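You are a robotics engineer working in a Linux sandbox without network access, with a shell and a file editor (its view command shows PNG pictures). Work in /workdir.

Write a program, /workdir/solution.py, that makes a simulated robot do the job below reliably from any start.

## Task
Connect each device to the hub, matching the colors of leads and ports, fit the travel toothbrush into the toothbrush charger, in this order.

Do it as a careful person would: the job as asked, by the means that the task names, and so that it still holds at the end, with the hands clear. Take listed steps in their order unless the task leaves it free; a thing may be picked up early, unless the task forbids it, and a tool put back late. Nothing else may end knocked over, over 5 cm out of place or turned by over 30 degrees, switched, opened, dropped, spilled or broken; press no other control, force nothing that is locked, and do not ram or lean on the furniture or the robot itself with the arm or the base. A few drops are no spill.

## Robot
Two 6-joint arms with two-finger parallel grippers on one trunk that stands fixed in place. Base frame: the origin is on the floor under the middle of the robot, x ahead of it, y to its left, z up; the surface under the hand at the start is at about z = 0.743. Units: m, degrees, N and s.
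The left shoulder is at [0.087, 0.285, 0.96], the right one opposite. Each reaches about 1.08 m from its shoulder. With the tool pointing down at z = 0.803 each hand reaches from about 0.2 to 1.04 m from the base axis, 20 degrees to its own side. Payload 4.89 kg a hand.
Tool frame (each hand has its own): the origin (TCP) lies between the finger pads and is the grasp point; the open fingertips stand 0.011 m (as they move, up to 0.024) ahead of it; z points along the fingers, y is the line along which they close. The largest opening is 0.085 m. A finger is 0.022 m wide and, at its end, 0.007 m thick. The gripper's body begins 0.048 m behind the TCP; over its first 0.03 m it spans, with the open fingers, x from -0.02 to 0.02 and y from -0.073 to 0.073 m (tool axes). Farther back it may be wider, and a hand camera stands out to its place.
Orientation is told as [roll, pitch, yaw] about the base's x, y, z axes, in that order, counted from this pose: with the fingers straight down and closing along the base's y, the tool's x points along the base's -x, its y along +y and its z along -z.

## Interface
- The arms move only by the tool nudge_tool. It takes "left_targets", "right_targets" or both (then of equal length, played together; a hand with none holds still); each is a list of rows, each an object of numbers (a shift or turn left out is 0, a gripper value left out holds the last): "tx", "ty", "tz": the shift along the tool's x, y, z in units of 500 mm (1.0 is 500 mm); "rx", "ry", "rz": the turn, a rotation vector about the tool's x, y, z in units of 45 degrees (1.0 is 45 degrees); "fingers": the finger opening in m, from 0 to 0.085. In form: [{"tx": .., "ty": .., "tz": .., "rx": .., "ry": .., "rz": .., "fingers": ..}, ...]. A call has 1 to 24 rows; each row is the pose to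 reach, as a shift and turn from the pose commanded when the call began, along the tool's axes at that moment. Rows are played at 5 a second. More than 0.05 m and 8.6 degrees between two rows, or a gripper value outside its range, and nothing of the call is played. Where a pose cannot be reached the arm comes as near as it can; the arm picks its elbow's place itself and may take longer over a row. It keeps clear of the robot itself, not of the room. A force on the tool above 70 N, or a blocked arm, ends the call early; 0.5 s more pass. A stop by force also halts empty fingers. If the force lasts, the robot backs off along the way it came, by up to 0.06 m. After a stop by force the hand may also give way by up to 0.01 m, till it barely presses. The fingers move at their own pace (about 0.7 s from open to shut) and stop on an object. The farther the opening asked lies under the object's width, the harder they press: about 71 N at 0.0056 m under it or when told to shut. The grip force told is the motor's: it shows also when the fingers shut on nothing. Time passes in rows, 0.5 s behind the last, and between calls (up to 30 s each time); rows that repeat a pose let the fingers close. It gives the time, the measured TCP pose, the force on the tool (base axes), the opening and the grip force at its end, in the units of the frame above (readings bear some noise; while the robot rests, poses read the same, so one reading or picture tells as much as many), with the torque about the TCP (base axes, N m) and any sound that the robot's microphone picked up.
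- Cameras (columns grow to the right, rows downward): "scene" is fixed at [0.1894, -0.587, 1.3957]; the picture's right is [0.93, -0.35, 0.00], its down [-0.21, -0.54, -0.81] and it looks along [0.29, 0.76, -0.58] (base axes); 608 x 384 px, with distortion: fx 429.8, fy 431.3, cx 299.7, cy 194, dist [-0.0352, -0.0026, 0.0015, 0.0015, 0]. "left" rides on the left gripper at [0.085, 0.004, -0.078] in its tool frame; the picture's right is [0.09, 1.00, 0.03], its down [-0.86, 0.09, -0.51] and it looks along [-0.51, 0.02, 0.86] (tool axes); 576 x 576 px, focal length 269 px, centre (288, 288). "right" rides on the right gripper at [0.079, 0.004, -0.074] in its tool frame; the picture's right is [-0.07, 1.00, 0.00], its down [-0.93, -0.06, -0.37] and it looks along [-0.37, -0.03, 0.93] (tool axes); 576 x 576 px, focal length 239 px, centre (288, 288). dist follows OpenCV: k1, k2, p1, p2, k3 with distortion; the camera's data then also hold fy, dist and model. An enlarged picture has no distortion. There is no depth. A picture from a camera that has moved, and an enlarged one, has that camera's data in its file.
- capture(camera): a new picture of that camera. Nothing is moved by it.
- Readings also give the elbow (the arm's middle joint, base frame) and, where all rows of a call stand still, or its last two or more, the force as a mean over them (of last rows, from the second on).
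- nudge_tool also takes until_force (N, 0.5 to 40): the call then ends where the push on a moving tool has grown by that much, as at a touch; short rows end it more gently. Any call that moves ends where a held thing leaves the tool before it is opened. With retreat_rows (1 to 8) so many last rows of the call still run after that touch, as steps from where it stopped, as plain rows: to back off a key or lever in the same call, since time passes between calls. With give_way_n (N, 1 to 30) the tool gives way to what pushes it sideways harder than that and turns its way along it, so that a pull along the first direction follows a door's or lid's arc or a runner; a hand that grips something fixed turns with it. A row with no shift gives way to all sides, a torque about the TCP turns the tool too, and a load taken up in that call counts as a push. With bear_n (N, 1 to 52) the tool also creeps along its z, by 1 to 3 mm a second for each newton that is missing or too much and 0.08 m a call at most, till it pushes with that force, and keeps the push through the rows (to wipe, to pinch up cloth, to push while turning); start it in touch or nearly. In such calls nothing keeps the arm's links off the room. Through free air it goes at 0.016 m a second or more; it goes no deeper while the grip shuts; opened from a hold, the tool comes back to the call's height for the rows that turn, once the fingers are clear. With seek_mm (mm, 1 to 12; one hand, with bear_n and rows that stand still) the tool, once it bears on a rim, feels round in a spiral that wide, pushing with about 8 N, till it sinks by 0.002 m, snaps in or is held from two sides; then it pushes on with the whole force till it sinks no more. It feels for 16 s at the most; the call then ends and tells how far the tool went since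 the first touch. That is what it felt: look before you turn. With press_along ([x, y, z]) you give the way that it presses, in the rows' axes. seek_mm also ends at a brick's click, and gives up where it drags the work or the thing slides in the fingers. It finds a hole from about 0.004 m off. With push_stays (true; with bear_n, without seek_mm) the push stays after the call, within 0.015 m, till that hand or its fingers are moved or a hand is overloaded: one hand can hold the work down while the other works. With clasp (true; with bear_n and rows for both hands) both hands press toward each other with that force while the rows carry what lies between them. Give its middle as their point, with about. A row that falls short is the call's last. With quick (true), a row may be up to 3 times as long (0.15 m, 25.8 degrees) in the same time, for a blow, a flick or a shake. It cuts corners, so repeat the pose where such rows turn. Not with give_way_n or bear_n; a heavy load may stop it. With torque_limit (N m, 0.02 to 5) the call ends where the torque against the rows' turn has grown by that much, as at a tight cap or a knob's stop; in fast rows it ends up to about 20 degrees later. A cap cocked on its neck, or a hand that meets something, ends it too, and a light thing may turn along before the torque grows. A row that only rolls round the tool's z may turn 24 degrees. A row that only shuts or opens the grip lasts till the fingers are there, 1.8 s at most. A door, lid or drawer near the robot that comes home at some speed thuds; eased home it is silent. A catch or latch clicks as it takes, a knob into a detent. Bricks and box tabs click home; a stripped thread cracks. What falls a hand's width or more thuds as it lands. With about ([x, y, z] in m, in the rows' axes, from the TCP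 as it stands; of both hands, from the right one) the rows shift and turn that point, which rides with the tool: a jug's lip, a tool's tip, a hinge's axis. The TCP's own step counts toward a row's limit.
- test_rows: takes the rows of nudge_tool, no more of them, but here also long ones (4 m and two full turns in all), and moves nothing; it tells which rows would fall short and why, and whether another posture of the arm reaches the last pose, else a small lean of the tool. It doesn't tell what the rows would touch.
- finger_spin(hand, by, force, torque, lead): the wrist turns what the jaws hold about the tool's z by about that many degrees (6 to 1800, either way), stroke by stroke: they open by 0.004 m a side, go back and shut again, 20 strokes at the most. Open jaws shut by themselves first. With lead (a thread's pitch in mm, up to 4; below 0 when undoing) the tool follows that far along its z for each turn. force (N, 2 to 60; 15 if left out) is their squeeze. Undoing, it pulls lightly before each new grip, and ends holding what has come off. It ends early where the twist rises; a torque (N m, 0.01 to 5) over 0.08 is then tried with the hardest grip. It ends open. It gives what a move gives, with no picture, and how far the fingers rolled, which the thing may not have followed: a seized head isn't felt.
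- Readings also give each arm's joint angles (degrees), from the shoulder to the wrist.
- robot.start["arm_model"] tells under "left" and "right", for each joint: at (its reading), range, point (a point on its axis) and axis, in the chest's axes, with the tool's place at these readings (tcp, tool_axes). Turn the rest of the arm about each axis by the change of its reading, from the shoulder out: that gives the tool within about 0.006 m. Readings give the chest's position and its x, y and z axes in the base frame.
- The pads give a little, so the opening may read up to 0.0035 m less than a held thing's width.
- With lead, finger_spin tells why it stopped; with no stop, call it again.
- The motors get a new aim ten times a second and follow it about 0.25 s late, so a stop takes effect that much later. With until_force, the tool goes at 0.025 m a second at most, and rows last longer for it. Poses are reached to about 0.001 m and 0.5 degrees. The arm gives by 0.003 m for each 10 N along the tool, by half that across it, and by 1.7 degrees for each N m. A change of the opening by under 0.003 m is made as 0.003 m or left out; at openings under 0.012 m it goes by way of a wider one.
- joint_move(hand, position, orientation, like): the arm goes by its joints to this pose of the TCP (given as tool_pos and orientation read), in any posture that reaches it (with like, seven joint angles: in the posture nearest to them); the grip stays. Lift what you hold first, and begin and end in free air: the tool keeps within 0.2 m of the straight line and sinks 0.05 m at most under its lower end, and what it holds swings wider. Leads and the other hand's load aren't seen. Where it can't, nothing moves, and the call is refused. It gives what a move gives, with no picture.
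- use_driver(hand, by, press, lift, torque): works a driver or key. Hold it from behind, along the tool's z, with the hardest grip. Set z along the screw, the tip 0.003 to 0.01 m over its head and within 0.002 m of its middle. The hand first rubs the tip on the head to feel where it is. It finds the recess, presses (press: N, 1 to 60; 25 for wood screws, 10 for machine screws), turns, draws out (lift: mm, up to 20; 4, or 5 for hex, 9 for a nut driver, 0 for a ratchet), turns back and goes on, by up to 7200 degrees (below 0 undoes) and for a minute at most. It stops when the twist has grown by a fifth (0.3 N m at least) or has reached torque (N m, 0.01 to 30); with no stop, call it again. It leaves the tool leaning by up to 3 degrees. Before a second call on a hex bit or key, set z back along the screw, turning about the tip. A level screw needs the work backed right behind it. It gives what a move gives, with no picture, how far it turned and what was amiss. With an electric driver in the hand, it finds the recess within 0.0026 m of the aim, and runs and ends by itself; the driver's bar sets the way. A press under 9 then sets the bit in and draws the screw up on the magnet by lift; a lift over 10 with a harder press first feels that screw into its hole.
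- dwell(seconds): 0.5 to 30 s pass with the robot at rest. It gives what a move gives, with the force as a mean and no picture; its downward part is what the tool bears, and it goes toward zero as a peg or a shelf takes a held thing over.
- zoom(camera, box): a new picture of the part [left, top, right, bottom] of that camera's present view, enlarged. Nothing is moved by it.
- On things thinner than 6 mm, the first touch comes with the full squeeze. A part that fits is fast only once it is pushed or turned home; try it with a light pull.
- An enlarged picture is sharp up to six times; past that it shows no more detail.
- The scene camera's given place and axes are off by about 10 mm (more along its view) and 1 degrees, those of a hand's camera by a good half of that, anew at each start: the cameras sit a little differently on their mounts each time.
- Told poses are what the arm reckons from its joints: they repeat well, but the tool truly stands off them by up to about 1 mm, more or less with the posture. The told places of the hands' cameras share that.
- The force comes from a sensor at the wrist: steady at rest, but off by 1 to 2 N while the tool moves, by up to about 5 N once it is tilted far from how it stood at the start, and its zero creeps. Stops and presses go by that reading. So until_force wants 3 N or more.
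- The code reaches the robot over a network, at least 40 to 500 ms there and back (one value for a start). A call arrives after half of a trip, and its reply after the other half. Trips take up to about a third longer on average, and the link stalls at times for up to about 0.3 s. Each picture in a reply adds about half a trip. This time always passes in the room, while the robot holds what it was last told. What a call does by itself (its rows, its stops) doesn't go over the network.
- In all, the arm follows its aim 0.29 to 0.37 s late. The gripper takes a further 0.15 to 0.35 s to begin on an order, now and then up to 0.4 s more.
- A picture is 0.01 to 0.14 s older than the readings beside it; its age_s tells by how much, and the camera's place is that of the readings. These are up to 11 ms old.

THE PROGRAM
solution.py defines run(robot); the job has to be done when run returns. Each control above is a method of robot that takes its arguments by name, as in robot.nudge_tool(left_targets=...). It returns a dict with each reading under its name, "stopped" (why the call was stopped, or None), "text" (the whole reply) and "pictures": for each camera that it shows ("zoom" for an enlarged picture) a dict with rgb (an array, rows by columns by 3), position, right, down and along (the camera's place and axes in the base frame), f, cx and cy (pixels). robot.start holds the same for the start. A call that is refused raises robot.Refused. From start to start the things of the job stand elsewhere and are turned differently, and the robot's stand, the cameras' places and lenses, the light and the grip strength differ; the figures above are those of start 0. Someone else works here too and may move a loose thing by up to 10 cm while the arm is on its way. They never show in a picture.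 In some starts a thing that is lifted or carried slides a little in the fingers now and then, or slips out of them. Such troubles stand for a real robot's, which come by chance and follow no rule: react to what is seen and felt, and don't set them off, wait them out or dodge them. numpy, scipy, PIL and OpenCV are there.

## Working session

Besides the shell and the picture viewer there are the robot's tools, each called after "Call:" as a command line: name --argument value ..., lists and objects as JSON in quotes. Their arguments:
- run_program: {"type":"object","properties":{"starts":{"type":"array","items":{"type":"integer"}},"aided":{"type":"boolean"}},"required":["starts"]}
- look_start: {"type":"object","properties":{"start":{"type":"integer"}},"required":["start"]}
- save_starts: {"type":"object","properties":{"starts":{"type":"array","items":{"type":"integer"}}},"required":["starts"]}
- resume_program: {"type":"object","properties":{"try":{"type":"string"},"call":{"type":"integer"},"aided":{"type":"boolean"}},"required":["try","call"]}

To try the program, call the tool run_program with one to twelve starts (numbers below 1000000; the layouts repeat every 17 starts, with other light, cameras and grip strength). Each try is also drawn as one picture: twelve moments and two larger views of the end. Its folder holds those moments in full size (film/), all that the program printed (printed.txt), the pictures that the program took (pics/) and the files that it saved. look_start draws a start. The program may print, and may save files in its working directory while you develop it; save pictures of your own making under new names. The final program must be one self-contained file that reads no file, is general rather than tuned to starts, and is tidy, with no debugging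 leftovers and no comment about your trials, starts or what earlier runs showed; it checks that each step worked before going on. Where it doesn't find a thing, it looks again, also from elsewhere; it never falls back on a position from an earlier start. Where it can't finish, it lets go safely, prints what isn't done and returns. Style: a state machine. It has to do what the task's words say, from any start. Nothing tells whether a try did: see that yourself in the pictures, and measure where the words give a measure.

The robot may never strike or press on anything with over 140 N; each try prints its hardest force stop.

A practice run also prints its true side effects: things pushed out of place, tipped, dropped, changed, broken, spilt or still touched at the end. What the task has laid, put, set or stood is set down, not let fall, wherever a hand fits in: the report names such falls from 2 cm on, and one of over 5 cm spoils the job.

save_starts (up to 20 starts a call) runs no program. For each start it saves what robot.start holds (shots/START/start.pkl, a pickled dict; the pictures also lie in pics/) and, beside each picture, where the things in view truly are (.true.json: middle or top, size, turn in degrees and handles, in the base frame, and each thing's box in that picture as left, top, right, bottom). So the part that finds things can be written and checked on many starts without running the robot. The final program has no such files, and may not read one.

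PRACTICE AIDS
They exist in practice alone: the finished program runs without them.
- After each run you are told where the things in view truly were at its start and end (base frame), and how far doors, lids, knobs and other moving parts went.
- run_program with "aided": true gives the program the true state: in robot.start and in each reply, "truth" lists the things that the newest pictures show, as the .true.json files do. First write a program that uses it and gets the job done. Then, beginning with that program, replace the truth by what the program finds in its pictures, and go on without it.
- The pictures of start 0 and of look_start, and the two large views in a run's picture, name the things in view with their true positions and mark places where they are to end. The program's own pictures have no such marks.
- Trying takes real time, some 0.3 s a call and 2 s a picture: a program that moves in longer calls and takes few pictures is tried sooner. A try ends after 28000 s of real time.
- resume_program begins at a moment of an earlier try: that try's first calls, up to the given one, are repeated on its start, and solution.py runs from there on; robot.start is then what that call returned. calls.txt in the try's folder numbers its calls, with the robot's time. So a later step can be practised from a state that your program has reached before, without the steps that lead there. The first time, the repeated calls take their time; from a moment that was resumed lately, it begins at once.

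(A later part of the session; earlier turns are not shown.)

```bash
cd /workdir && ls && wc -l src/*.py && cat build.py && ls runs | tail -30
```

```text
an1.py
an2.py
an3.py
an4.py
an5.py
build.py
cal.pkl
calls.py
dev_head.py
dev_tail.py
devsol.py
dry.py
dump
dump.py
ed.py
job_stage1.py
lay.py
lg
lib0.py
mont.py
mont2.py
off.py
pics
pics.py
replay.py
runs
sb
shots
showfits.py
solution.py
src
st.py
start0
t1.py
t2.py
t3.py
t4.py
t5.py
tile.py
tune.py
v
  184 src/1_base.py
  308 src/2_vision.py
  194 src/3_hand.py
  215 src/4_scene.py
  137 src/5_find.py
  289 src/6_survey.py
  134 src/7_plan.py
  345 src/8_handle.py
  258 src/9_job.py
 2064 total
import sys,glob,re
dev=len(sys.argv)>1
text='\n'.join(open(f).read().rstrip('\n')+'\n\n' for f in sorted(glob.glob('src/*.py'))).rstrip('\n')+'\n'
devtext=open('dev_head.py').read()+text+open('dev_tail.py').read()
open('devsol.py','w').write(devtext)
clean=''.join(l for l in text.splitlines(True) if not l.lstrip().startswith('DEBUG'))
if not (dev and sys.argv[1]=='only'): open('solution.py','w').write(devtext if dev else clean)
print(len(clean.splitlines()),'lines')
008_start33
009_start33
010_start17
010_start20
010_start33
011_start34
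011_start35
011_start39
011_start41
011_start44
011_start46
012_start2
012_start4
012_start6
013_start2
013_start4
013_start9
014_start0
014_start1
014_start10
014_start11
014_start12
014_start13
014_start14
014_start16
014_start3
014_start5
014_start7
014_start8
devsol_014.py
```

```bash
cd /workdir && cat src/1_base.py src/2_vision.py src/3_hand.py
```

```text
"""Wire three devices to a charging hub by colour, then stand the toothbrush in its charger.

Poses are 4x4 matrices in the base frame with x ahead, y to the left and z up; lengths are in
metres and angles in degrees. A hand's z points from its fingers to its wrist and its x away
from its camera. A plug's x points to its nose, a port's x into its device. The "row" frame
lies on the table, under the middle of the hub's front face.
"""
import functools
import itertools
from collections import Counter, defaultdict
from dataclasses import dataclass, field, replace
from enum import Enum, auto

import cv2
import numpy as np
from scipy import ndimage
from scipy.spatial import cKDTree
from scipy.spatial.transform import Rotation
from scipy.special import expit

# Hue and least saturation of each lead colour.
COLOURS = {"orange": (23, 0.33), "green": (132, 0.2), "blue": (219, 0.3)}
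FLAT, ROUND = KINDS = ("flat", "round")
PLUGS = list(itertools.product(COLOURS, KINDS))

# Nominal sizes; the scale of each thing is measured.
STRIPE_SIZE = (0.030, 0.007)
STRIPE_HEIGHT = 0.0108
PORT_ABOVE_STRIPE = 0.0152
HUB_PORT_PITCH = 0.050
PLUG_LENGTH = 0.028
PLUG_HEIGHT = 0.013
PLUG_WIDTH = {FLAT: 0.017, ROUND: 0.013}
PLUG_NOSE = 0.010
PLUG_TAIL = 0.024
BRUSH_RADIUS = 0.0144
BRUSH_HANDLE = 0.100
BRUSH_LENGTH = 0.175
BAND_HEIGHT, BAND_LENGTH = 0.071, 0.030
BRUSH_COLOUR = "green"
CUP_DEPTH_IN_DEVICE = 0.036
CUP_FLOOR, CUP_RIM = 0.049, 0.071
CUP_RADII = (0.0155, 0.021)

# Rough table height in the base frame, and the table's extent in the row frame.
TABLE_GUESS = 0.743
TABLE_FRONT, TABLE_BACK, TABLE_SIDE = -0.31, 0.39, 0.64
# With its grasp point this high above the table, a hand passes over everything.
SAFE_HEIGHT = 0.26
SURVEY_HEIGHT = 0.42

X, Y, Z = np.eye(3)


class Setback(Exception):
    """A step did not work out; the job recovers and looks again."""


def name_of(key):
    return "{} {} plug".format(*key)


def partner_of(key):
    return key[0], ROUND if key[1] == FLAT else FLAT


# --------------------------------------------------------------------------------- geometry

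def frame(origin=(0, 0, 0), yaw=0.0, lean=0.0, roll=0.0):
    """A pose, or an array of poses; a positive lean lifts the x axis."""
    origin = np.asarray(origin, float)
    _, roll, lean, yaw = np.broadcast_arrays(origin[..., 0], roll, lean, yaw)
    euler = np.stack([roll, -lean, yaw], -1).reshape(-1, 3)
    pose = np.zeros(yaw.shape + (4, 4))
    turn = Rotation.from_euler("xyz", euler, degrees=True).as_matrix()
    pose[..., :3, :3] = turn.reshape(yaw.shape + (3, 3))
    pose[..., :3, 3] = origin
    pose[..., 3, 3] = 1
    return pose


def angles(pose):
    """Yaw, lean and roll of a pose."""
    lean = np.arcsin(np.clip(pose[2, 0], -1, 1))
    return np.degrees([np.arctan2(pose[1, 0], pose[0, 0]), lean,
                       np.arctan2(pose[2, 1], pose[2, 2])])


def small_motion(values):
    """The pose made of a shift and a rotation vector in degrees."""
    pose = np.eye(4)
    pose[:3, :3] = cv2.Rodrigues(np.radians(np.asarray(values[3:6], float)))[0]
    pose[:3, 3] = values[:3]
    return pose


def shifted(pose, shift):
    moved = pose.copy()
    moved[..., :3, 3] += shift
    return moved


def at_height(pose, z):
    return shifted(pose, Z * (z - pose[2, 3]))


def inverse(pose):
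    return np.linalg.inv(pose)


def place(pose):
    return pose[..., :3, 3]


def to_world(pose, points):
    return np.asarray(points) @ pose[:3, :3].T + pose[:3, 3]


def to_local(pose, points):
    return (np.asarray(points) - pose[:3, 3]) @ pose[:3, :3]


def length(vectors):
    return np.linalg.norm(vectors, axis=-1)


def unit(vectors):
    return vectors / np.maximum(length(vectors), 1e-12)[..., None]


def direction(yaw):
    yaw = np.radians(yaw)
    return np.stack([np.cos(yaw), np.sin(yaw), 0 * yaw], -1)


def bearing(vectors):
    return np.degrees(np.arctan2(vectors[..., 1], vectors[..., 0]))


def wrap(angle):
    return (angle + 180) % 360 - 180


def lattice(xs, ys, zs):
    """All points with these coordinates; axes with a single value are dropped."""
    return np.squeeze(np.stack(np.meshgrid(xs, ys, zs, indexing="ij"), -1)).astype(float)


def resample(line, count):
    """So many evenly spaced points along a polyline."""
    along = np.r_[0, np.cumsum(length(np.diff(line, axis=0)))]
    stations = np.linspace(0, along[-1], count)
    return np.stack([np.interp(stations, along, column) for column in line.T], -1)


class Box:
    """A solid box between two corners of a frame."""

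    def __init__(self, pose, low, high, scale=1.0):
        low, high = np.multiply(low, scale), np.multiply(high, scale)
        self.pose = pose @ frame((low + high) / 2)
        self.half = (high - low) / 2

    def corners(self):
        return to_world(self.pose, lattice(*[(-h, h) for h in self.half]).reshape(-1, 3))

    def distance(self, points):
        excess = np.abs(to_local(self.pose, points)) - self.half
        return length(np.maximum(excess, 0)) + np.minimum(excess.max(-1), 0)

    def hides(self, points, eye):
        start = to_local(self.pose, points)
        ray = to_local(self.pose, eye) - start + 1e-12
        cuts = np.sort([(-self.half - start) / ray, (self.half - start) / ray], axis=0)
        return np.maximum(cuts[0].max(-1), 0) < np.minimum(cuts[1].min(-1), 1)


def hidden(boxes, points, eye):
    covered = np.zeros(np.shape(points)[:-1], bool)
    for box in boxes:
        covered |= box.hides(points, eye)
    return covered


# ----------------------------------------------------------------------------------- vision

def camera_pose(picture):
    pose = np.eye(4)
    pose[:3] = np.stack([picture[key] for key in ("right", "down", "along", "position")], 1)
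    return pose


def white_balanced(rgb):
    """The picture, scaled so that its near-grey parts become grey."""
    image = rgb.astype(np.float32)
    samples = image[::4, ::4].reshape(-1, 3)
    samples = samples[(samples.min(1) > 35) & (samples.max(1) < 250)]
    gain = np.ones(3, np.float32)
    for limit in (0.3, 0.18, 0.1):
        tinted = samples * gain
        grey = samples[np.ptp(tinted, axis=1) < limit * tinted.max(1)]
        if len(grey) > 100:
            gain = 1 / np.median(grey / grey.mean(1, keepdims=True), 0)
    return image * gain


def lookup(image, pixels):
    """Values of an image at (column, row) places; zero outside it."""
    rows_and_columns = [pixels[..., 1], pixels[..., 0]]
    return ndimage.map_coordinates(np.asarray(image, np.float32), rows_and_columns, order=1)


class View:
    """A picture from a hand's camera, with where each lead colour shows in it."""

    def __init__(self, hand, picture):
        self.hand = hand
        self.told = camera_pose(picture)
        self.focal = picture["f"]
        self.centre = np.array([picture["cx"], picture["cy"]]) - 0.5
        self.rgb = cv2.GaussianBlur(white_balanced(picture["rgb"]), (0, 0), 0.8)
        self.grey = self.rgb.mean(2)
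        red, green, blue = np.moveaxis(self.rgb, 2, 0)
        chroma = red - (green + blue) / 2 + 0.866j * (green - blue)
        self.tint, self.mask = {}, {}
        for colour, (hue, saturation) in COLOURS.items():
            off_hue = np.abs(wrap(np.angle(chroma, deg=True) - hue))
            tint = (np.abs(chroma) * np.clip((48 - off_hue) / 24, 0, 1)).astype(np.float32)
            self.tint[colour] = tint
            self.mask[colour] = tint > saturation * self.rgb.max(2) + 4

    @property
    def pose(self):
        return shifted(self.told @ self.hand.mount_error, self.hand.bias)

    @property
    def eye(self):
        return place(self.pose)

    def project(self, points, pose=None):
        local = to_local(self.pose if pose is None else pose, points)
        return self.centre + self.focal * local[..., :2] / np.maximum(local[..., 2:], 1e-3)

    def rays(self, pixels):
        flat = (np.asarray(pixels, float) - self.centre) / self.focal
        return unit(np.concatenate([flat, np.ones_like(flat[..., :1])], -1) @ self.pose[:3, :3].T)

    def on_level(self, pixels, height):
        """Where the rays through pixels reach a height."""
        rays = self.rays(pixels)
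        return self.eye + rays * (height - self.eye[2]) / rays[..., 2:]

    def pixel_size(self, point):
        return max(to_local(self.pose, point)[2], 0.02) / self.focal

    def frames(self, pixels, border=0):
        size = np.array(self.grey.shape[::-1])
        return np.all((pixels >= border) & (pixels <= size - 1 - border), axis=-1)

    def sample(self, image, points):
        return lookup(image, self.project(points))

    def paint(self, solids, grow=0):
        """Mask of the pixels covered by convex solids, each given by its points."""
        canvas = np.zeros(self.grey.shape, np.uint8)
        for points in solids:
            pixels = np.clip(self.project(points), -2e4, 2e4).round().astype(np.int32)
            cv2.fillConvexPoly(canvas, cv2.convexHull(pixels), 1)
        return cv2.dilate(canvas, disc(grow)) > 0


def disc(radius):
    size = 2 * int(round(radius)) + 1
    return cv2.getStructuringElement(cv2.MORPH_ELLIPSE, (size, size))


def silhouette(points, eye):
    """Those points of a convex solid that outline it as seen from the eye, in order."""
    along = unit(points.mean(0) - eye)
    across = np.linalg.svd(along[None])[2][1:]
    flat = (points - eye) @ across.T / ((points - eye) @ along)[:, None]
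    return points[cv2.convexHull((1e3 * flat).astype(np.float32), returnPoints=False).ravel()]


class Stripes:
    """The colour stripes on a front face, by their sideways places."""

    def __init__(self, places):
        self.places = places

    def outlines(self, eye):
        corners = np.array([(0, -1, -1), (0, 1, -1), (0, 1, 1), (0, -1, 1)]) * (0, *STRIPE_SIZE)
        return [(colour, corners / 2 + Y * y) for colour, y in self.places.items()]


class PlugShape:
    """The coloured part of a plug: a rounded body, a strain relief and the start of the cord."""

    def __init__(self, colour, kind):
        self.colour, self.kind = colour, kind
        radius = 0.002
        half = np.array([PLUG_LENGTH, PLUG_WIDTH[kind], PLUG_HEIGHT]) / 2 - radius
        rounding = unit(lattice(*[(0, 1, 2)] * 3).reshape(-1, 3)[1:]) * radius
        signs = lattice(*[(-1, 1)] * 3).reshape(-1, 1, 3)
        ring = np.roll(direction(np.arange(0, 360, 15)), 1, axis=1)
        self.solids = [
            (signs * (half + rounding)).reshape(-1, 3),
            np.vstack([ring * 0.0044 - X * PLUG_LENGTH / 2, ring * 0.0027 - X * PLUG_TAIL]),
        ]
        self.stub = np.vstack([ring * 0.002 - X * PLUG_TAIL, ring * 0.0035 - X * 0.034])

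    def outlines(self, eye):
        found = [(self.colour, silhouette(solid, eye)) for solid in self.solids]
        return found + [(None, silhouette(self.stub, eye))]


class BandShape:
    """The coloured band of the toothbrush, whose z points from its foot to its head."""

    def outlines(self, eye):
        spread = np.degrees(np.arccos(min(BRUSH_RADIUS / max(length(eye[:2]), 1e-6), 0.99)))
        arc = BRUSH_RADIUS * direction(bearing(eye) + np.linspace(-spread, spread, 19))
        half = Z * BAND_LENGTH / 2
        return [(BRUSH_COLOUR, np.vstack([arc - half, arc[::-1] + half]))]


@dataclass
class Body:
    """A shape at a pose; support is the share of its outline that the pictures confirmed."""
    shape: object
    pose: np.ndarray
    scale: float = 1.0
    support: float = 0.0

    def point(self, local):
        return to_world(self.pose, np.multiply(local, self.scale))


@dataclass
class Sighting:
    """Points of a shape and the picture edges, by place and normal, on which they should lie."""
    view: View
    points: np.ndarray
    pixels: np.ndarray
    normals: np.ndarray


def outline_samples(body, view, screens):
    """For each outline of a body: its colour, visible points on it, their pixels and normals."""
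    outlines = body.shape.outlines(to_local(body.pose, view.eye) / body.scale)
    polygons = [view.project(body.point(loop)).astype(np.float32) for _, loop in outlines]
    for (colour, loop), polygon in zip(outlines, polygons):
        if colour is None:
            continue
        points = resample(np.vstack([loop, loop[:1]]), 1 + int(
            length(loop - np.roll(loop, 1, 0)).sum() / 0.0012))[:-1]
        pixels = view.project(body.point(points))
        tangents = unit(np.roll(pixels, -1, 0) - np.roll(pixels, 1, 0))
        normals = tangents[:, ::-1] * (1, -1) * np.sign(cv2.contourArea(polygon, oriented=True))
        keep = view.frames(pixels, 4) & ~hidden(screens, body.point(points), view.eye)
        for other in polygons:
            if other is not polygon:
                keep &= [cv2.pointPolygonTest(other, tuple(p), True) < -2 for p in pixels]
        if keep.any():
            yield colour, points[keep], pixels[keep], normals[keep]


def edge_offsets(view, colour, pixels, normals, reach):
    """How far along each normal the colour ends, in pixels; NaN where it does not."""
    steps = np.arange(-np.ceil(reach) - 4, np.ceil(reach) + 4.1, 0.5)
    probes = pixels[:, None] + steps[:, None] * normals[:, None]
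    inside = lookup(view.mask[colour], probes) > 0.5
    ends = inside[:, :-1] & ~inside[:, 1:] & (np.abs(steps[:-1]) <= reach + 1)
    nearest = np.where(ends, np.abs(steps[:-1]), np.inf).argmin(1)
    window = np.clip(nearest[:, None] + np.arange(-7, 6), 0, len(steps) - 1)
    tint = np.take_along_axis(lookup(view.tint[colour], probes), window, 1)
    fall = np.maximum(-np.diff(tint, axis=1), 0) ** 2 + 1e-9
    offsets = (fall * (steps[window[:, :-1]] + 0.25)).sum(1) / fall.sum(1)
    return np.where(ends.any(1), offsets, np.nan)


def sight_edges(body, views, reach, screens=()):
    """Edges found within reach of a body's outline, and the share that lies right on it."""
    sightings, agreement = [], [np.zeros(1)]
    for view in views:
        size = view.pixel_size(place(body.pose))
        for colour, points, pixels, normals in outline_samples(body, view, screens):
            offsets = edge_offsets(view, colour, pixels, normals, reach / size)
            found = np.isfinite(offsets)
            edges = pixels + offsets[:, None] * normals
            sightings.append(Sighting(view, points[found], edges[found], normals[found]))
            tolerance = max(0.0007 / size, 1.5)
            agreement.append(np.nan_to_num(np.exp(-(offsets / tolerance) ** 2)))
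    return sightings, float(np.concatenate(agreement).mean())


def varied(body, change):
    return replace(body, pose=body.pose @ small_motion(change), scale=body.scale * (1 + change[6]))


def adjust(body, sightings, spread, softness, change=None):
    """Robust least squares for the change of a body that explains the sightings.

    spread is the prior's deviation for shift (3), turn (3) and scale; six more values let the
    camera's place and turn on its mount change as well.
    """
    spread = np.asarray(spread, float)
    sizes = [s.view.pixel_size(place(body.pose)) / softness for s in sightings]
    poses = [s.view.pose for s in sightings]

    def misses(values):
        values = values * spread
        moved = varied(body, values)
        mount = small_motion(values[7:]) if len(values) > 7 else np.eye(4)
        return np.concatenate([np.zeros(1)] + [
            size * ((s.view.project(moved.point(s.points), pose @ mount) - s.pixels)
                    * s.normals).sum(1)
            for s, pose, size in zip(sightings, poses, sizes)])

    identity = np.eye(len(spread))
    values = np.zeros(len(spread)) if change is None else change / spread
    for _ in range(2):
        miss = misses(values)
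        slope = np.stack([(misses(values + 1e-3 * e) - miss) / 1e-3 for e in identity], 1)
        step = np.zeros(len(spread))
        for _ in range(8):
            weighted = slope.T * 0.5 / (1 + (miss + slope @ step) ** 2)
            step = -np.linalg.solve(weighted @ slope + identity, weighted @ miss + values)
        values = values + step
    return values * spread


def fit(body, views, spread, reaches=(0.005, 0.003, 0.0015, 0.001), screens=()):
    """Move a body until its outline lies on the colour edges in the views."""
    change, fitted = None, body
    for reach in reaches:
        sightings, _ = sight_edges(fitted, views, reach, screens)
        change = adjust(body, sightings, spread, reach / 5, change)
        fitted = varied(body, change)
    DEBUG.fit(fitted, views, screens)
    return replace(fitted, support=sight_edges(fitted, views, 0.0015, screens)[1])


def best_supported(bodies):
    return max(bodies, key=lambda body: body.support)



class Chart:
    """A level grid of points on which pictures are laid out flat and searched for patterns."""

    def __init__(self, pose, xs, ys, cell):
        self.pose, self.cell = pose @ frame((xs[0], ys[0], 0)), cell
        self.points = to_world(pose, lattice(np.arange(*xs, cell), np.arange(*ys, cell), 0))

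    def read(self, image, points):
        return lookup(image, to_local(self.pose, points)[..., 1::-1] / self.cell)

    def match(self, image, patches, yaw):
        """Weighted sum of an image's means over rectangles (x range, y range, weight)."""
        reach = max(np.hypot(np.abs(xs).max(), np.abs(ys).max()) for xs, ys, _ in patches)
        steps = self.cell * np.arange(-np.ceil(reach / self.cell), np.ceil(reach / self.cell) + 1)
        x, y, _ = np.moveaxis(to_local(frame(yaw=yaw), lattice(steps, steps, 0)), 2, 0)
        kernel = np.zeros(x.shape, np.float32)
        for xs, ys, weight in patches:
            depth = np.min([x - xs[0], xs[1] - x, y - ys[0], ys[1] - y], 0)
            cover = np.clip(depth / self.cell + 0.5, 0, 1)
            kernel += weight * cover / cover.sum()
        return cv2.filter2D(image.astype(np.float32), -1, kernel, borderType=cv2.BORDER_CONSTANT)

    def peaks(self, scores, least, apart, yaws=0.0):
        """Scores and poses of the highest points that lie apart, best first."""
        scores, yaws, found = scores.copy(), np.broadcast_to(yaws, scores.shape), []
        while scores.max() > least and len(found) < 8:
            index = np.unravel_index(scores.argmax(), scores.shape)
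            pose = frame(self.points[index], angles(self.pose)[0] + yaws[index])
            found.append(Match(float(scores[index]), pose))
            scores[length(self.points - self.points[index]) < apart] = least
        return found

    def search(self, layers, yaws, least, apart):
        """Where a pattern fits that consists of patches in several images."""
        scores = np.array([sum(self.match(image, patches, yaw) for image, patches in layers)
                           for yaw in yaws])
        return self.peaks(scores.max(0), least, apart, np.asarray(yaws)[scores.argmax(0)])


@dataclass(order=True)
class Match:
    score: float
    pose: np.ndarray = field(compare=False)

# ------------------------------------------------------------------------------------ hands

TOOL_AXES = np.array([-1, 1, -1])
FULLY_OPEN = 0.085
PAD_HALF_WIDTH = 0.011
FAST, SLOW, CREEP = 0.04, 0.015, 0.002


def finger_reach(opening):
    """How far the fingertips stand beyond the grasp point."""
    return 0.024 - 0.013 * (opening / FULLY_OPEN) ** 3


def balls(start, end, count, radius):
    """A line of spheres, as rows of x, y, z and radius."""
    return np.c_[np.linspace(start, end, count), np.full(count, radius)]


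def gripper_spheres(opening):
    """Spheres that fill the gripper and wrist, in the hand's frame."""
    half, tip, share = opening / 2, -finger_reach(opening), opening / FULLY_OPEN
    quarter = np.vstack([
        balls((0.0077, half + 0.0033, tip + 0.0033), (0.0077, half + 0.0033, tip + 0.036), 6, 0.0034),
        balls((0.002, half + 0.0033, tip + 0.0033), (0.002, half + 0.0033, tip + 0.0033), 1, 0.0034),
        balls((0.002, half + 0.008, tip + 0.012), (0.002, half + 0.008, tip + 0.036), 4, 0.006),
        balls((0.005, half + 0.009, tip + 0.046), (0.005, half + 0.018, tip + 0.048), 2, 0.009),
        balls((0.005, half + 0.026, tip + 0.05), (0.005, 0.058 + 0.005 * share, 0.066 + 0.02 * share),
              5, 0.010),
        balls((0.009, half + 0.007, tip + 0.064), (0.009, 0.013, 0.07), 3, 0.011),
        balls((0, 0.015, 0.068), (0, 0.022, 0.09), 2, 0.023),
        balls((0.024, 0.006, 0.112), (0.006, 0.024, 0.112), 2, 0.018),
    ])
    mirrored = [quarter * (x, y, 1, 1) for x in (-1, 1) for y in (-1, 1)]
    return np.vstack(mirrored + [
        balls((0, 0, 0.135), (0, 0, 0.27), 5, 0.046),
        balls((0.044, -0.008, 0.092), (0.044, 0.008, 0.092), 2, 0.017),
        balls((0.044, -0.008, 0.11), (0.044, 0.008, 0.11), 2, 0.017),
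    ])


class Linkage:
    """Closed-form model of an arm in its elbow-up posture."""

    def __init__(self, model, chest):
        points = np.array(model["point"]) + chest
        side = np.array(model["axis"][1])
        tcp, tool = np.array(model["tcp"]) + chest, np.array(model["tool_axes"])[2]
        self.base = points[0]
        self.hand_length = (tcp - points[5]) @ tool
        wrist = tcp - self.hand_length * tool
        self.offset = (wrist - self.base) @ side
        joints = np.array([points[1], points[3], points[4], wrist])
        self.upper, self.fore, self.wrist_length = length(np.cross(np.diff(joints, axis=0), side))

    def heading(self, poses):
        """Bearing of the plane in which the arm folds."""
        out = (place(poses) + self.hand_length * poses[..., :3, 2] - self.base)[..., :2]
        return bearing(out) - np.degrees(np.arcsin(np.clip(self.offset / length(out), -1, 1)))

    def solve(self, poses):
        """For hand poses: whether each is reached, its wrist twist, and spheres along the arm."""
        ahead, up = poses[:, :3, 0], poses[:, :3, 2]
        wrist = place(poses) + self.hand_length * up
        side = direction(self.heading(poses) + 90)
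        link = unit(np.cross(side, up))
        bend = wrist - self.wrist_length * link
        cuff = bend - self.offset * side
        span = length(cuff - self.base)
        twist = np.degrees(np.arctan2((np.cross(link, ahead) * up).sum(1), (link * ahead).sum(1)))
        reached = ((span > 0.15) & (span < 0.985 * (self.upper + self.fore))
                   & (length((wrist - self.base)[:, :2]) > abs(self.offset) + 0.025)
                   & (np.abs((side * up).sum(1)) < 0.94) & (np.abs(twist) < 166))
        out = unit(cuff - self.base)
        along = (span ** 2 + self.upper ** 2 - self.fore ** 2) / (2 * span)
        rise = np.sqrt(np.maximum(self.upper ** 2 - along ** 2, 0))
        elbow = self.base + out * along[:, None] + np.cross(out, side) * rise[:, None]
        centres = np.concatenate([np.linspace(wrist, bend - 0.02 * link, 4),
                                  np.linspace(bend, cuff - 0.15 * self.offset * side, 4),
                                  np.linspace(cuff, elbow, 8)])
        return reached, twist, np.moveaxis(centres, 0, 1)


class Hand:
    """One arm with its gripper and camera."""
    ARM_RADIUS = 0.055
    SHOULDER_SWEEP = 0.22

    def __init__(self, robot, side):
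        self.robot, self.side = robot, side
        self.outward = 1 if side == "left" else -1
        self.linkage = Linkage(robot.start["arm_model"][side], robot.start["chest position"])
        # Found by calibration: the arm's offset against the other, and the camera's on its mount.
        self.bias = np.zeros(3)
        self.mount_error = np.eye(4)
        self.reply = robot.start
        picture = robot.start["pictures"][side]
        self.told_mount = inverse(self.pose) @ camera_pose(picture)
        self.focal, self.size = picture["f"], picture["rgb"].shape[0]

    @property
    def pose(self):
        roll, pitch, yaw = self.reply[self.side + "_orientation"]
        return frame(self.reply[self.side + "_tool_pos"] + self.bias, yaw, -pitch, roll)

    @property
    def opening(self):
        return min(max(self.reply[self.side + "_grip_width"], 0.0), FULLY_OPEN)

    @property
    def force(self):
        return np.array(self.reply[self.side + "_ft_force"])

    @property
    def mount(self):
        return self.told_mount @ self.mount_error

    def heard(self, *sounds):
        lines = [line for line in self.reply["text"].splitlines() if line.startswith("heard")]
        return any(sound in line for line in lines for sound in sounds)

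    def spheres(self, opening):
        camera = to_world(self.mount, -0.02 * Z)
        return np.vstack([gripper_spheres(opening), balls(camera, camera, 1, 0.03),
                          balls(camera, (-0.035, 0, 0.12), 4, 0.012)])

    def pads(self):
        """The finger pads as they stand now."""
        half, tip = self.opening / 2, -finger_reach(self.opening)
        return [Box(self.pose, (-PAD_HALF_WIDTH, y, tip), (PAD_HALF_WIDTH, y + 0.007, tip + 0.04))
                for y in (half + 0.0003, -half - 0.0073)]

    def with_eye_at(self, eye, yaw, lean, roll=0.0):
        """The pose that puts the camera at a place."""
        pose = frame(eye, yaw, lean, roll)
        return shifted(pose, -pose[..., :3, :3] @ place(self.mount))

    def path(self, waypoints, step):
        """Poses at most a step apart along straight lines, within the wrist's range of twist."""
        corners = []
        for pose in waypoints:
            yaw, lean, roll = angles(pose)
            heading = self.linkage.heading(pose)
            corners.append(np.r_[place(pose), heading + wrap(yaw - heading), lean, roll])
        legs = []
        for start, end in zip(corners, corners[1:]):
            turn = min(7.0, 400 * step)
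            count = max(length((end - start)[:3]) / step, np.abs(end - start)[3:].sum() / turn, 1)
            legs += [np.linspace(start, end, int(np.ceil(count)) + 1)[1:], end[None]]
        values = np.vstack(legs)
        return frame(values[:, :3], *values[:, 3:].T)

    def play(self, motions, fingers=None, **options):
        """Run rows, given as poses in the hand's own frame; False if the call was stopped."""
        rows = []
        for motion in motions:
            turn = Rotation.from_matrix(motion[:3, :3]).as_rotvec(degrees=True)
            values = np.r_[place(motion) * TOOL_AXES / 0.5, turn * TOOL_AXES / 45]
            rows.append(dict(zip(("tx", "ty", "tz", "rx", "ry", "rz"), values.tolist())))
            if fingers is not None:
                rows[-1]["fingers"] = float(fingers)
        self.reply = self.robot.nudge_tool(**{self.side + "_targets": rows}, **options)
        return not self.reply["stopped"]

    def move(self, goals, step=FAST, fingers=None, **options):
        """Move through poses; False if a call was stopped on the way."""
        poses = self.path([self.pose, *goals], step)
        for chunk in np.array_split(poses, np.ceil(len(poses) / 23)):
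            if not self.play(inverse(self.pose) @ [*chunk, chunk[-1]], fingers, **options):
                return False
        return True

    def go(self, goals, step=FAST, fingers=None, **options):
        """Move through poses and insist on arriving."""
        if not self.move(goals, step, fingers, **options):
            raise Setback(f"the {self.side} hand was {self.reply['stopped']}")
        if length(place(self.pose) - place(goals[-1])) > 0.01:
            raise Setback(f"the {self.side} hand fell short of its goal")

    def grip(self, opening):
        self.play([np.eye(4)] * 2, opening)

    def capture(self):
        return View(self, self.robot.capture(camera=self.side)["pictures"][self.side])

    def zoom(self, target, radius):
        """An enlarged view of what lies within a radius of the target."""
        local = to_local(self.pose @ self.mount, target)
        scale = self.focal / max(local[2], 0.02)
        half = int(np.clip(radius * scale, self.size / 12, self.size / 2))
        middle = np.clip(self.size / 2 + scale * local[:2], half, self.size - half).astype(int)
        box = np.r_[middle - half, middle + half].tolist()
        return View(self, self.robot.zoom(camera=self.side, box=box)["pictures"]["zoom"])
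```

```bash
cd /workdir && cat src/4_scene.py src/5_find.py
```

```text
# ------------------------------------------------------------------------------------ scene

HUB_SOLIDS = [((0, -0.078, 0), (0.072, 0.078, 0.056)),
              ((0.02, -0.097, 0), (0.05, 0.097, 0.005))]
BASE_SOLIDS = [((0, -0.035, 0), (0.07, 0.035, 0.048)),
               ((0.024, -0.053, 0), (0.046, 0.053, 0.005))]
CUP_SOLIDS = [((0.014, -0.021, 0), (0.056, 0.021, CUP_RIM))]
# Room for whichever other device it is: a handle with a nozzle, a tank or a mirror.
DEVICE_SOLIDS = [((0.005, -0.012, 0), (0.03, 0.012, 0.126)),
                 ((0.002, -0.005, 0.12), (0.022, 0.005, 0.191)),
                 ((0.031, -0.031, 0), (0.07, 0.031, 0.141)),
                 ((0.034, -0.048, 0.09), (0.06, 0.048, 0.191))]
WALL_SOLIDS = [((TABLE_BACK, -2, -1), (2, 2, 2)),
               ((-2, TABLE_SIDE + 0.05, -1), (2, 2, 2))]
TRUNK = Box(np.eye(4), (-0.3, -0.3, 0), (0.13, 0.3, 1.15))


@dataclass
class Scene:
    """What is known of the table and the things on it; plugs go by colour and kind."""
    hub: Body = None
    devices: dict = field(default_factory=dict)
    charger: Body = None
    brush: Body = None
    plugs: dict = field(default_factory=dict)
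    cords: dict = field(default_factory=dict)
    seated: set = field(default_factory=set)

    @staticmethod
    def footing(device):
        return device.pose @ frame(-Z * STRIPE_HEIGHT * device.scale)

    @property
    def row(self):
        return self.footing(self.hub)

    @property
    def table(self):
        return self.row[2, 3] if self.hub else TABLE_GUESS

    @property
    def facing(self):
        return angles(self.row)[0] if self.hub else 0.0

    @property
    def loose(self):
        return [key for key in PLUGS if key not in self.seated]

    def socket_owner(self, key):
        colour, kind = key
        return self.hub if kind == FLAT else self.devices[colour]

    def seated_plug(self, key):
        """A plug as it sits when it is home in its port."""
        owner = self.socket_owner(key)
        middle = np.array([-PLUG_LENGTH / 2, owner.shape.places[key[0]], PORT_ABOVE_STRIPE])
        return Body(PlugShape(*key), owner.pose @ frame(middle * owner.scale), owner.scale)

    def in_port(self, key, plug):
        """Whether a plug has its nose in its port, home or not."""
        out, *aside = to_local(self.seated_plug(key).pose, plug.point(X * PLUG_LENGTH / 2))
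        return length(aside) < 0.003 and out > PLUG_LENGTH / 2 - PLUG_NOSE

    def cup(self, height, device=None):
        """A point on the axis of the charger's cup."""
        return (device or self.charger).point((CUP_DEPTH_IN_DEVICE, 0, height - STRIPE_HEIGHT))

    def cord_points(self):
        """Points along all the cords, as if these lay flat on the table."""
        lines = [resample(line, 400) + Z * (self.table + 0.004) for line in self.cords.values()]
        return np.vstack([np.zeros((0, 3)), *lines])

    def fixtures(self):
        """The hub and the devices, which are screwed to the table."""
        parts = [(self.hub, HUB_SOLIDS)] if self.hub else []
        parts += [(device, BASE_SOLIDS + (CUP_SOLIDS if device is self.charger else DEVICE_SOLIDS))
                  for device in self.devices.values()]
        return [Box(self.footing(body), low, high, body.scale)
                for body, solids in parts for low, high in solids]

    def brush_solids(self):
        if self.brush is None:
            return []
        return [Box(self.brush.pose, (-r, -r, -BAND_HEIGHT), (r, r, top - BAND_HEIGHT),
                    self.brush.scale)
                for r, top in ((BRUSH_RADIUS, BRUSH_HANDLE + 0.01), (0.009, BRUSH_LENGTH))]

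    def plug_solids(self, keys):
        halves = {kind: np.array([PLUG_LENGTH, width, PLUG_HEIGHT]) / 2
                  for kind, width in PLUG_WIDTH.items()}
        return [Box(plug.pose, -halves[key[1]], halves[key[1]], plug.scale)
                for key, plug in self.plugs.items() if key in keys]

    def room(self):
        walls = [Box(self.row, low, high) for low, high in WALL_SOLIDS] if self.hub else []
        return [TRUNK] + walls + self.fixtures()

    def obstacles(self):
        return self.room() + self.brush_solids()


def gap_to(boxes, points):
    return np.min([box.distance(points) for box in boxes], 0)


def line_of_sight(yaw, slant):
    """The direction that slants from straight down toward a bearing."""
    return direction(yaw) * np.sin(np.radians(slant)) - Z * np.cos(np.radians(slant))


class Pilot:
    """Moves one hand at a time, clear of the other and of what stands on the table."""

    def __init__(self, robot, scene):
        self.scene = scene
        self.hands = [Hand(robot, "left"), Hand(robot, "right")]

    def other(self, hand):
        return self.hands[hand is self.hands[0]]

    def by_nearness(self, *points):
        """Both hands, first the one that has the shorter reach to these points."""
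        return sorted(self.hands, key=lambda hand: length(points - hand.linkage.base).max())

    def clearance(self, hand, poses, opening, boxes=None, load=()):
        """For each pose, the gap between arm and obstacles; -1 where it is out of reach."""
        poses = np.reshape(poses, (-1, 4, 4))
        reached, _, arm = hand.linkage.solve(poses)
        spheres = np.vstack([hand.spheres(opening), *load])
        centres = spheres[:, :3] @ poses[:, :3, :3].transpose(0, 2, 1) + place(poses)[:, None]
        radii = np.r_[spheres[:, 3], np.full(arm.shape[1], hand.ARM_RADIUS)]
        centres = np.hstack([centres, arm])
        off_shoulder = (centres - self.other(hand).linkage.base) * (1, 1, 0.5)
        gaps = np.minimum(gap_to(boxes or self.scene.obstacles(), centres),
                          length(off_shoulder) - hand.SHOULDER_SWEEP)
        return np.where(reached, (gaps - radii).min(1), -1)

    def clearest(self, hand, routes, opening, boxes=None, load=()):
        """The route that keeps best off the obstacles, earlier ones preferred, and its gap."""
        gaps = [self.clearance(hand, hand.path(route, 0.012), opening, boxes, load)
                for route in routes]
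        crowding = [np.sum(np.maximum(0.012 - gap, 0) ** 2) + 2e-6 * rank
                    for rank, gap in enumerate(gaps)]
        best = int(np.argmin(crowding))
        return routes[best], gaps[best].min()

    def way_up(self, hand, pose, opening, first=0.03):
        """The clearest route from a pose up to the safe height, and its gap."""
        ahead, left = self.scene.row[:3, :2].T
        draws = [first * pose[:3, 2], first * Z, (first + 0.04) * pose[:3, 2]]
        swerves = [0 * Z, -0.04 * ahead, 0.03 * left, -0.03 * left, 0.04 * ahead]
        routes = []
        for swerve, draw in itertools.product(swerves, draws):
            free = shifted(pose, draw + swerve)
            top = max(self.scene.table + SAFE_HEIGHT, free[2, 3])
            routes.append([pose, shifted(pose, draw), free, at_height(free, top)])
        return self.clearest(hand, routes, opening)

    def rise(self, hand):
        height = self.scene.table + SAFE_HEIGHT
        if hand.pose[2, 3] > height - 0.01:
            return
        if self.scene.devices:
            hand.go(self.way_up(hand, hand.pose, hand.opening)[0][1:], 2 * SLOW)
        else:
            hand.go([at_height(hand.pose, height)])

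    def park(self, hand, away_from=None):
        """Wait over the hand's own side of the table, farther out if a point is to be left free."""
        spots = self.scene.row @ frame([(-0.1, side * hand.outward, SURVEY_HEIGHT)
                                        for side in (0.46, 0.55, 0.72)])
        spot = spots[0]
        for farther in spots[1:]:
            crowded = away_from is not None and (spot[1, 3] - away_from[1]) * hand.outward < 0.3
            if crowded and self.clearance(hand, farther, FULLY_OPEN)[0] > 0.02:
                spot = farther
        beyond = away_from is not None and (hand.pose[1, 3] - spot[1, 3]) * hand.outward > 0
        parked = length(place(spots if beyond else spot) - place(hand.pose)).min() < 0.01
        if not parked:
            self.rise(hand)
            hand.move([spot], fingers=FULLY_OPEN)

    def fly(self, hand, pose, fingers=FULLY_OPEN):
        """Go to a pose at or above the safe height, with the other hand out of the way."""
        if self.scene.hub:
            self.park(self.other(hand), place(pose))
        self.rise(hand)
        hand.move([pose], fingers=fingers)

    def vantages(self, hand, target, sight, yaw, lean, roll=0.0, height=SAFE_HEIGHT):
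        """Poses, turned as given, from which the camera sees a target along a line of sight."""
        poses = frame(Z * (self.scene.table + height), yaw, lean, roll)
        eyes = place(poses @ hand.mount)
        return shifted(poses, target + sight * (eyes[..., 2:] - target[2]) / sight[2] - eyes)

    def viewpoint(self, hand, target, sight, height):
        """The handiest pose from which a hand sees a target along a line of sight, if any."""
        yaws, leans, _ = lattice(np.arange(-180, 180, 15), (-12, 0, 12, 25, 35), 0).reshape(-1, 3).T
        poses = self.vantages(hand, target, sight, self.scene.facing + yaws, leans, height=height)
        ahead, aside, _ = np.degrees(np.arcsin(np.clip(sight @ poses[:, :3, :3], -1, 1))).T
        turn = np.abs(wrap(self.scene.facing + yaws - angles(hand.pose)[0]))
        effort = turn + np.abs(yaws) + np.abs(ahead - 14) + 0.3 * leans + 20 * (leans < 0)
        usable = (ahead > -8) & (ahead < 26) & (np.abs(aside) < 27)
        usable[usable] = self.clearance(hand, poses[usable], FULLY_OPEN) > 0.01
        return poses[np.where(usable, effort, np.inf).argmin()] if usable.any() else None

    def look(self, hand, target, radius, sight, height=SAFE_HEIGHT):
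        """An enlarged view of a target; if need be from the other hand, or from more above."""
        for steepenings, looker in itertools.product(((0, 0.3), (0.8, 2)), (hand, self.other(hand))):
            for steepening in steepenings:
                pose = self.viewpoint(looker, target, unit(sight - Z * steepening), height)
                if pose is not None:
                    self.fly(looker, pose)
                    return looker.zoom(target, radius)
        raise Setback(f"neither hand can get a view of {np.round(target, 2)}")
# ---------------------------------------------------------------------------- finding the row

LEVEL = 1e-4
CALIBRATION_VIEWS = [
    # Bearing and slant of the line of sight; yaw, lean and roll of the hand.
    (-35, 40, -70, 25, 0), (15, 40, -35, 25, 20), (35, 42, 0, 15, 0), (10, 40, 10, 25, 22),
    (0, 40, 0, 42, 0), (0, 30, 0, 5, 0), (-10, 40, -10, 25, -22), (-35, 42, 0, 15, 0),
    (-15, 40, 35, 25, -20), (35, 40, 70, 25, 0),
]


def stripe_patches(y):
    bar = (y - 0.010, y + 0.010)
    return [((-0.0015, 0.0015), bar, 1), ((0.006, 0.012), bar, -1), ((-0.012, -0.006), bar, -0.4),
            ((-0.003, 0.003), (y - 0.028, y - 0.021), -0.4),
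            ((-0.003, 0.003), (y + 0.021, y + 0.028), -0.4)]


def match_stripes(view, chart, shape, yaws):
    """The best places for a set of stripes in a chart of one view."""
    layers = [(view.sample(view.mask[colour], chart.points) / len(shape.places), stripe_patches(y))
              for colour, y in shape.places.items()]
    return chart.search(layers, yaws, 0.45, 0.03)


def fit_stripes(body, view):
    """Stripes fitted to one view alone, from a place that may be off by a few centimetres."""
    chart = Chart(body.pose, (-0.05, 0.05), (-0.12, 0.12), 0.001)
    spread = (0.004, 0.004, 0.004, 2, 2, 3, 0.05)
    fits = [fit(replace(body, pose=match.pose), [view], spread)
            for match in match_stripes(view, chart, body.shape, (-3, 0, 3))[:1]]
    return best_supported(fits + [replace(body, support=0)])


def dark_spots(views):
    """Places on the table that are dark in all views over about the hub's size."""
    chart = Chart(frame(Z * (TABLE_GUESS + 0.03)), (0.35, 1.0), (-0.5, 0.5), 0.005)
    dark = np.min([view.sample(view.grey < 0.55 * np.percentile(view.grey, 70), chart.points)
                   for view in views], 0)
    patches = [((-0.025, 0.025), (-0.06, 0.06), 1), ((-0.12, -0.08), (-0.06, 0.06), -1)]
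    return chart.search([(dark, patches)], [0], 0.25, 0.12)


def find_hub(pilot, attempt):
    """The hub, roughly placed: a dark box with a stripe of each colour on its front."""
    ahead, lean = [(0.42, 15), (0.55, 5), (0.36, 25)][attempt % 3]
    for hand in pilot.hands:
        pilot.rise(hand)
    for hand in sorted(pilot.hands, key=lambda hand: -hand.pose[1, 3] * hand.outward):
        pilot.fly(hand, frame((ahead, 0.33 * hand.outward, TABLE_GUESS + 0.36),
                              -30 * hand.outward, lean))
    for spot in dark_spots([hand.capture() for hand in pilot.hands])[:3]:
        front = at_height(shifted(spot.pose, -0.03 * X), TABLE_GUESS + STRIPE_HEIGHT)
        hand = pilot.by_nearness(place(front))[attempt % 2]
        view = pilot.look(hand, place(front), 0.13, line_of_sight(0, 38))
        chart = Chart(front, (-0.08, 0.08), (-0.15, 0.15), 0.0015)
        shapes = [Stripes(dict(zip(order, HUB_PORT_PITCH * np.array([1, 0, -1]))))
                  for order in itertools.permutations(COLOURS)]
        found = [Body(shape, match.pose, support=match.score) for shape in shapes
                 for match in match_stripes(view, chart, shape, np.arange(-30, 31, 3))]
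        if found:
            hub = fit_stripes(best_supported(found), view)
            if hub.support > 0.5:
                return replace(hub, pose=frame(place(hub.pose), angles(hub.pose)[0]))
    raise Setback("the hub is not in sight")


def calibrate(pilot, hand):
    """Find how a camera sits on its hand from views of the hub; returns the hub as it sees it."""
    scene, sightings = pilot.scene, []
    hub, target = scene.hub, place(scene.hub.pose)
    for bearing_, slant, yaw, lean, roll in CALIBRATION_VIEWS:
        sight = line_of_sight(scene.facing + bearing_, slant)
        pilot.fly(hand, pilot.vantages(hand, target, sight, scene.facing + yaw, lean, roll))
        view = hand.zoom(target, 0.09)
        seen = fit_stripes(hub, view)
        if seen.support > 0.5:
            sightings += sight_edges(seen, [view], 0.0008)[0]
    if len({id(sighting.view) for sighting in sightings}) < len(CALIBRATION_VIEWS) - 3:
        raise Setback(f"the {hand.side} camera saw too little of the hub")
    spread = (0.03, 0.03, 0.03, LEVEL, LEVEL, 3, 0.05) + (0.008,) * 3 + (0.8,) * 3
    change = None
    for softness in (0.01, 0.002, 0.0005):
        change = adjust(hub, sightings, spread, softness, change)
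    hand.mount_error = hand.mount_error @ small_motion(change[7:])
    return varied(hub, change)


def measure_device(pilot, hand, guess):
    target, facing = place(guess.pose), pilot.scene.facing
    views = [pilot.look(hand, target, 0.04, line_of_sight(facing + yaw, 40)) for yaw in (-25, 25)]
    return fit(guess, views, (0.003, 0.005, 0.001, LEVEL, LEVEL, 0.3, 0.05))


def find_devices(pilot, attempt):
    """Add each device that stands in line with the hub, found by its stripe, to the scene."""
    scene = pilot.scene
    sight = line_of_sight(scene.facing + (0, 30, -30)[attempt % 3], 38)
    for distance, hand in itertools.product((0.235, 0.47), pilot.hands[::-1]):
        missing = [colour for colour in COLOURS if colour not in scene.devices]
        if not missing:
            return
        stretch = scene.hub.pose @ frame(Y * distance * hand.outward)
        view = pilot.look(hand, place(stretch), 0.14, sight)
        chart = Chart(stretch, (-0.04, 0.04), (-0.15, 0.15), 0.001)
        for colour in missing:
            shape = Stripes({colour: 0.0})
            for match in match_stripes(view, chart, shape, [0])[:2]:
                if abs(to_local(scene.row, place(match.pose))[0]) < 0.015:
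                    device = measure_device(pilot, hand, Body(shape, match.pose))
                    if device.support > 0.55:
                        scene.devices[colour] = device
                        break
    if len(scene.devices) < len(COLOURS):
        raise Setback("a device is not in sight")


def rim_contrast(view, centre, scale):
    """How strongly the edges of a cup's rim show all round a point."""
    radii = scale * np.arange(CUP_RADII[0] - 0.001, CUP_RADII[1] + 0.002, 0.0005)
    spokes = direction(np.arange(0, 360, 3))[:, None] * radii[:, None]
    grey = ndimage.uniform_filter1d(view.sample(view.grey, centre + spokes), 15, 0, mode="wrap")
    steps = np.abs(grey[:, 2:] - grey[:, :-2]).max(1) / (grey.mean() + 1)
    return np.percentile(steps, 25)


def find_charger(pilot, attempt):
    """The device that carries an open cup."""
    scene, contrast = pilot.scene, {}
    for colour, device in sorted(scene.devices.items(), key=lambda item: -item[1].pose[1, 3]):
        rim = scene.cup(CUP_RIM, device)
        sight = line_of_sight(scene.facing + 120 * attempt, 10)
        view = pilot.look(pilot.by_nearness(rim)[0], rim, 0.05, sight)
        contrast[colour] = rim_contrast(view, rim, device.scale)
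    DEBUG('rim', contrast)
    return scene.devices[max(contrast, key=contrast.get)]
```

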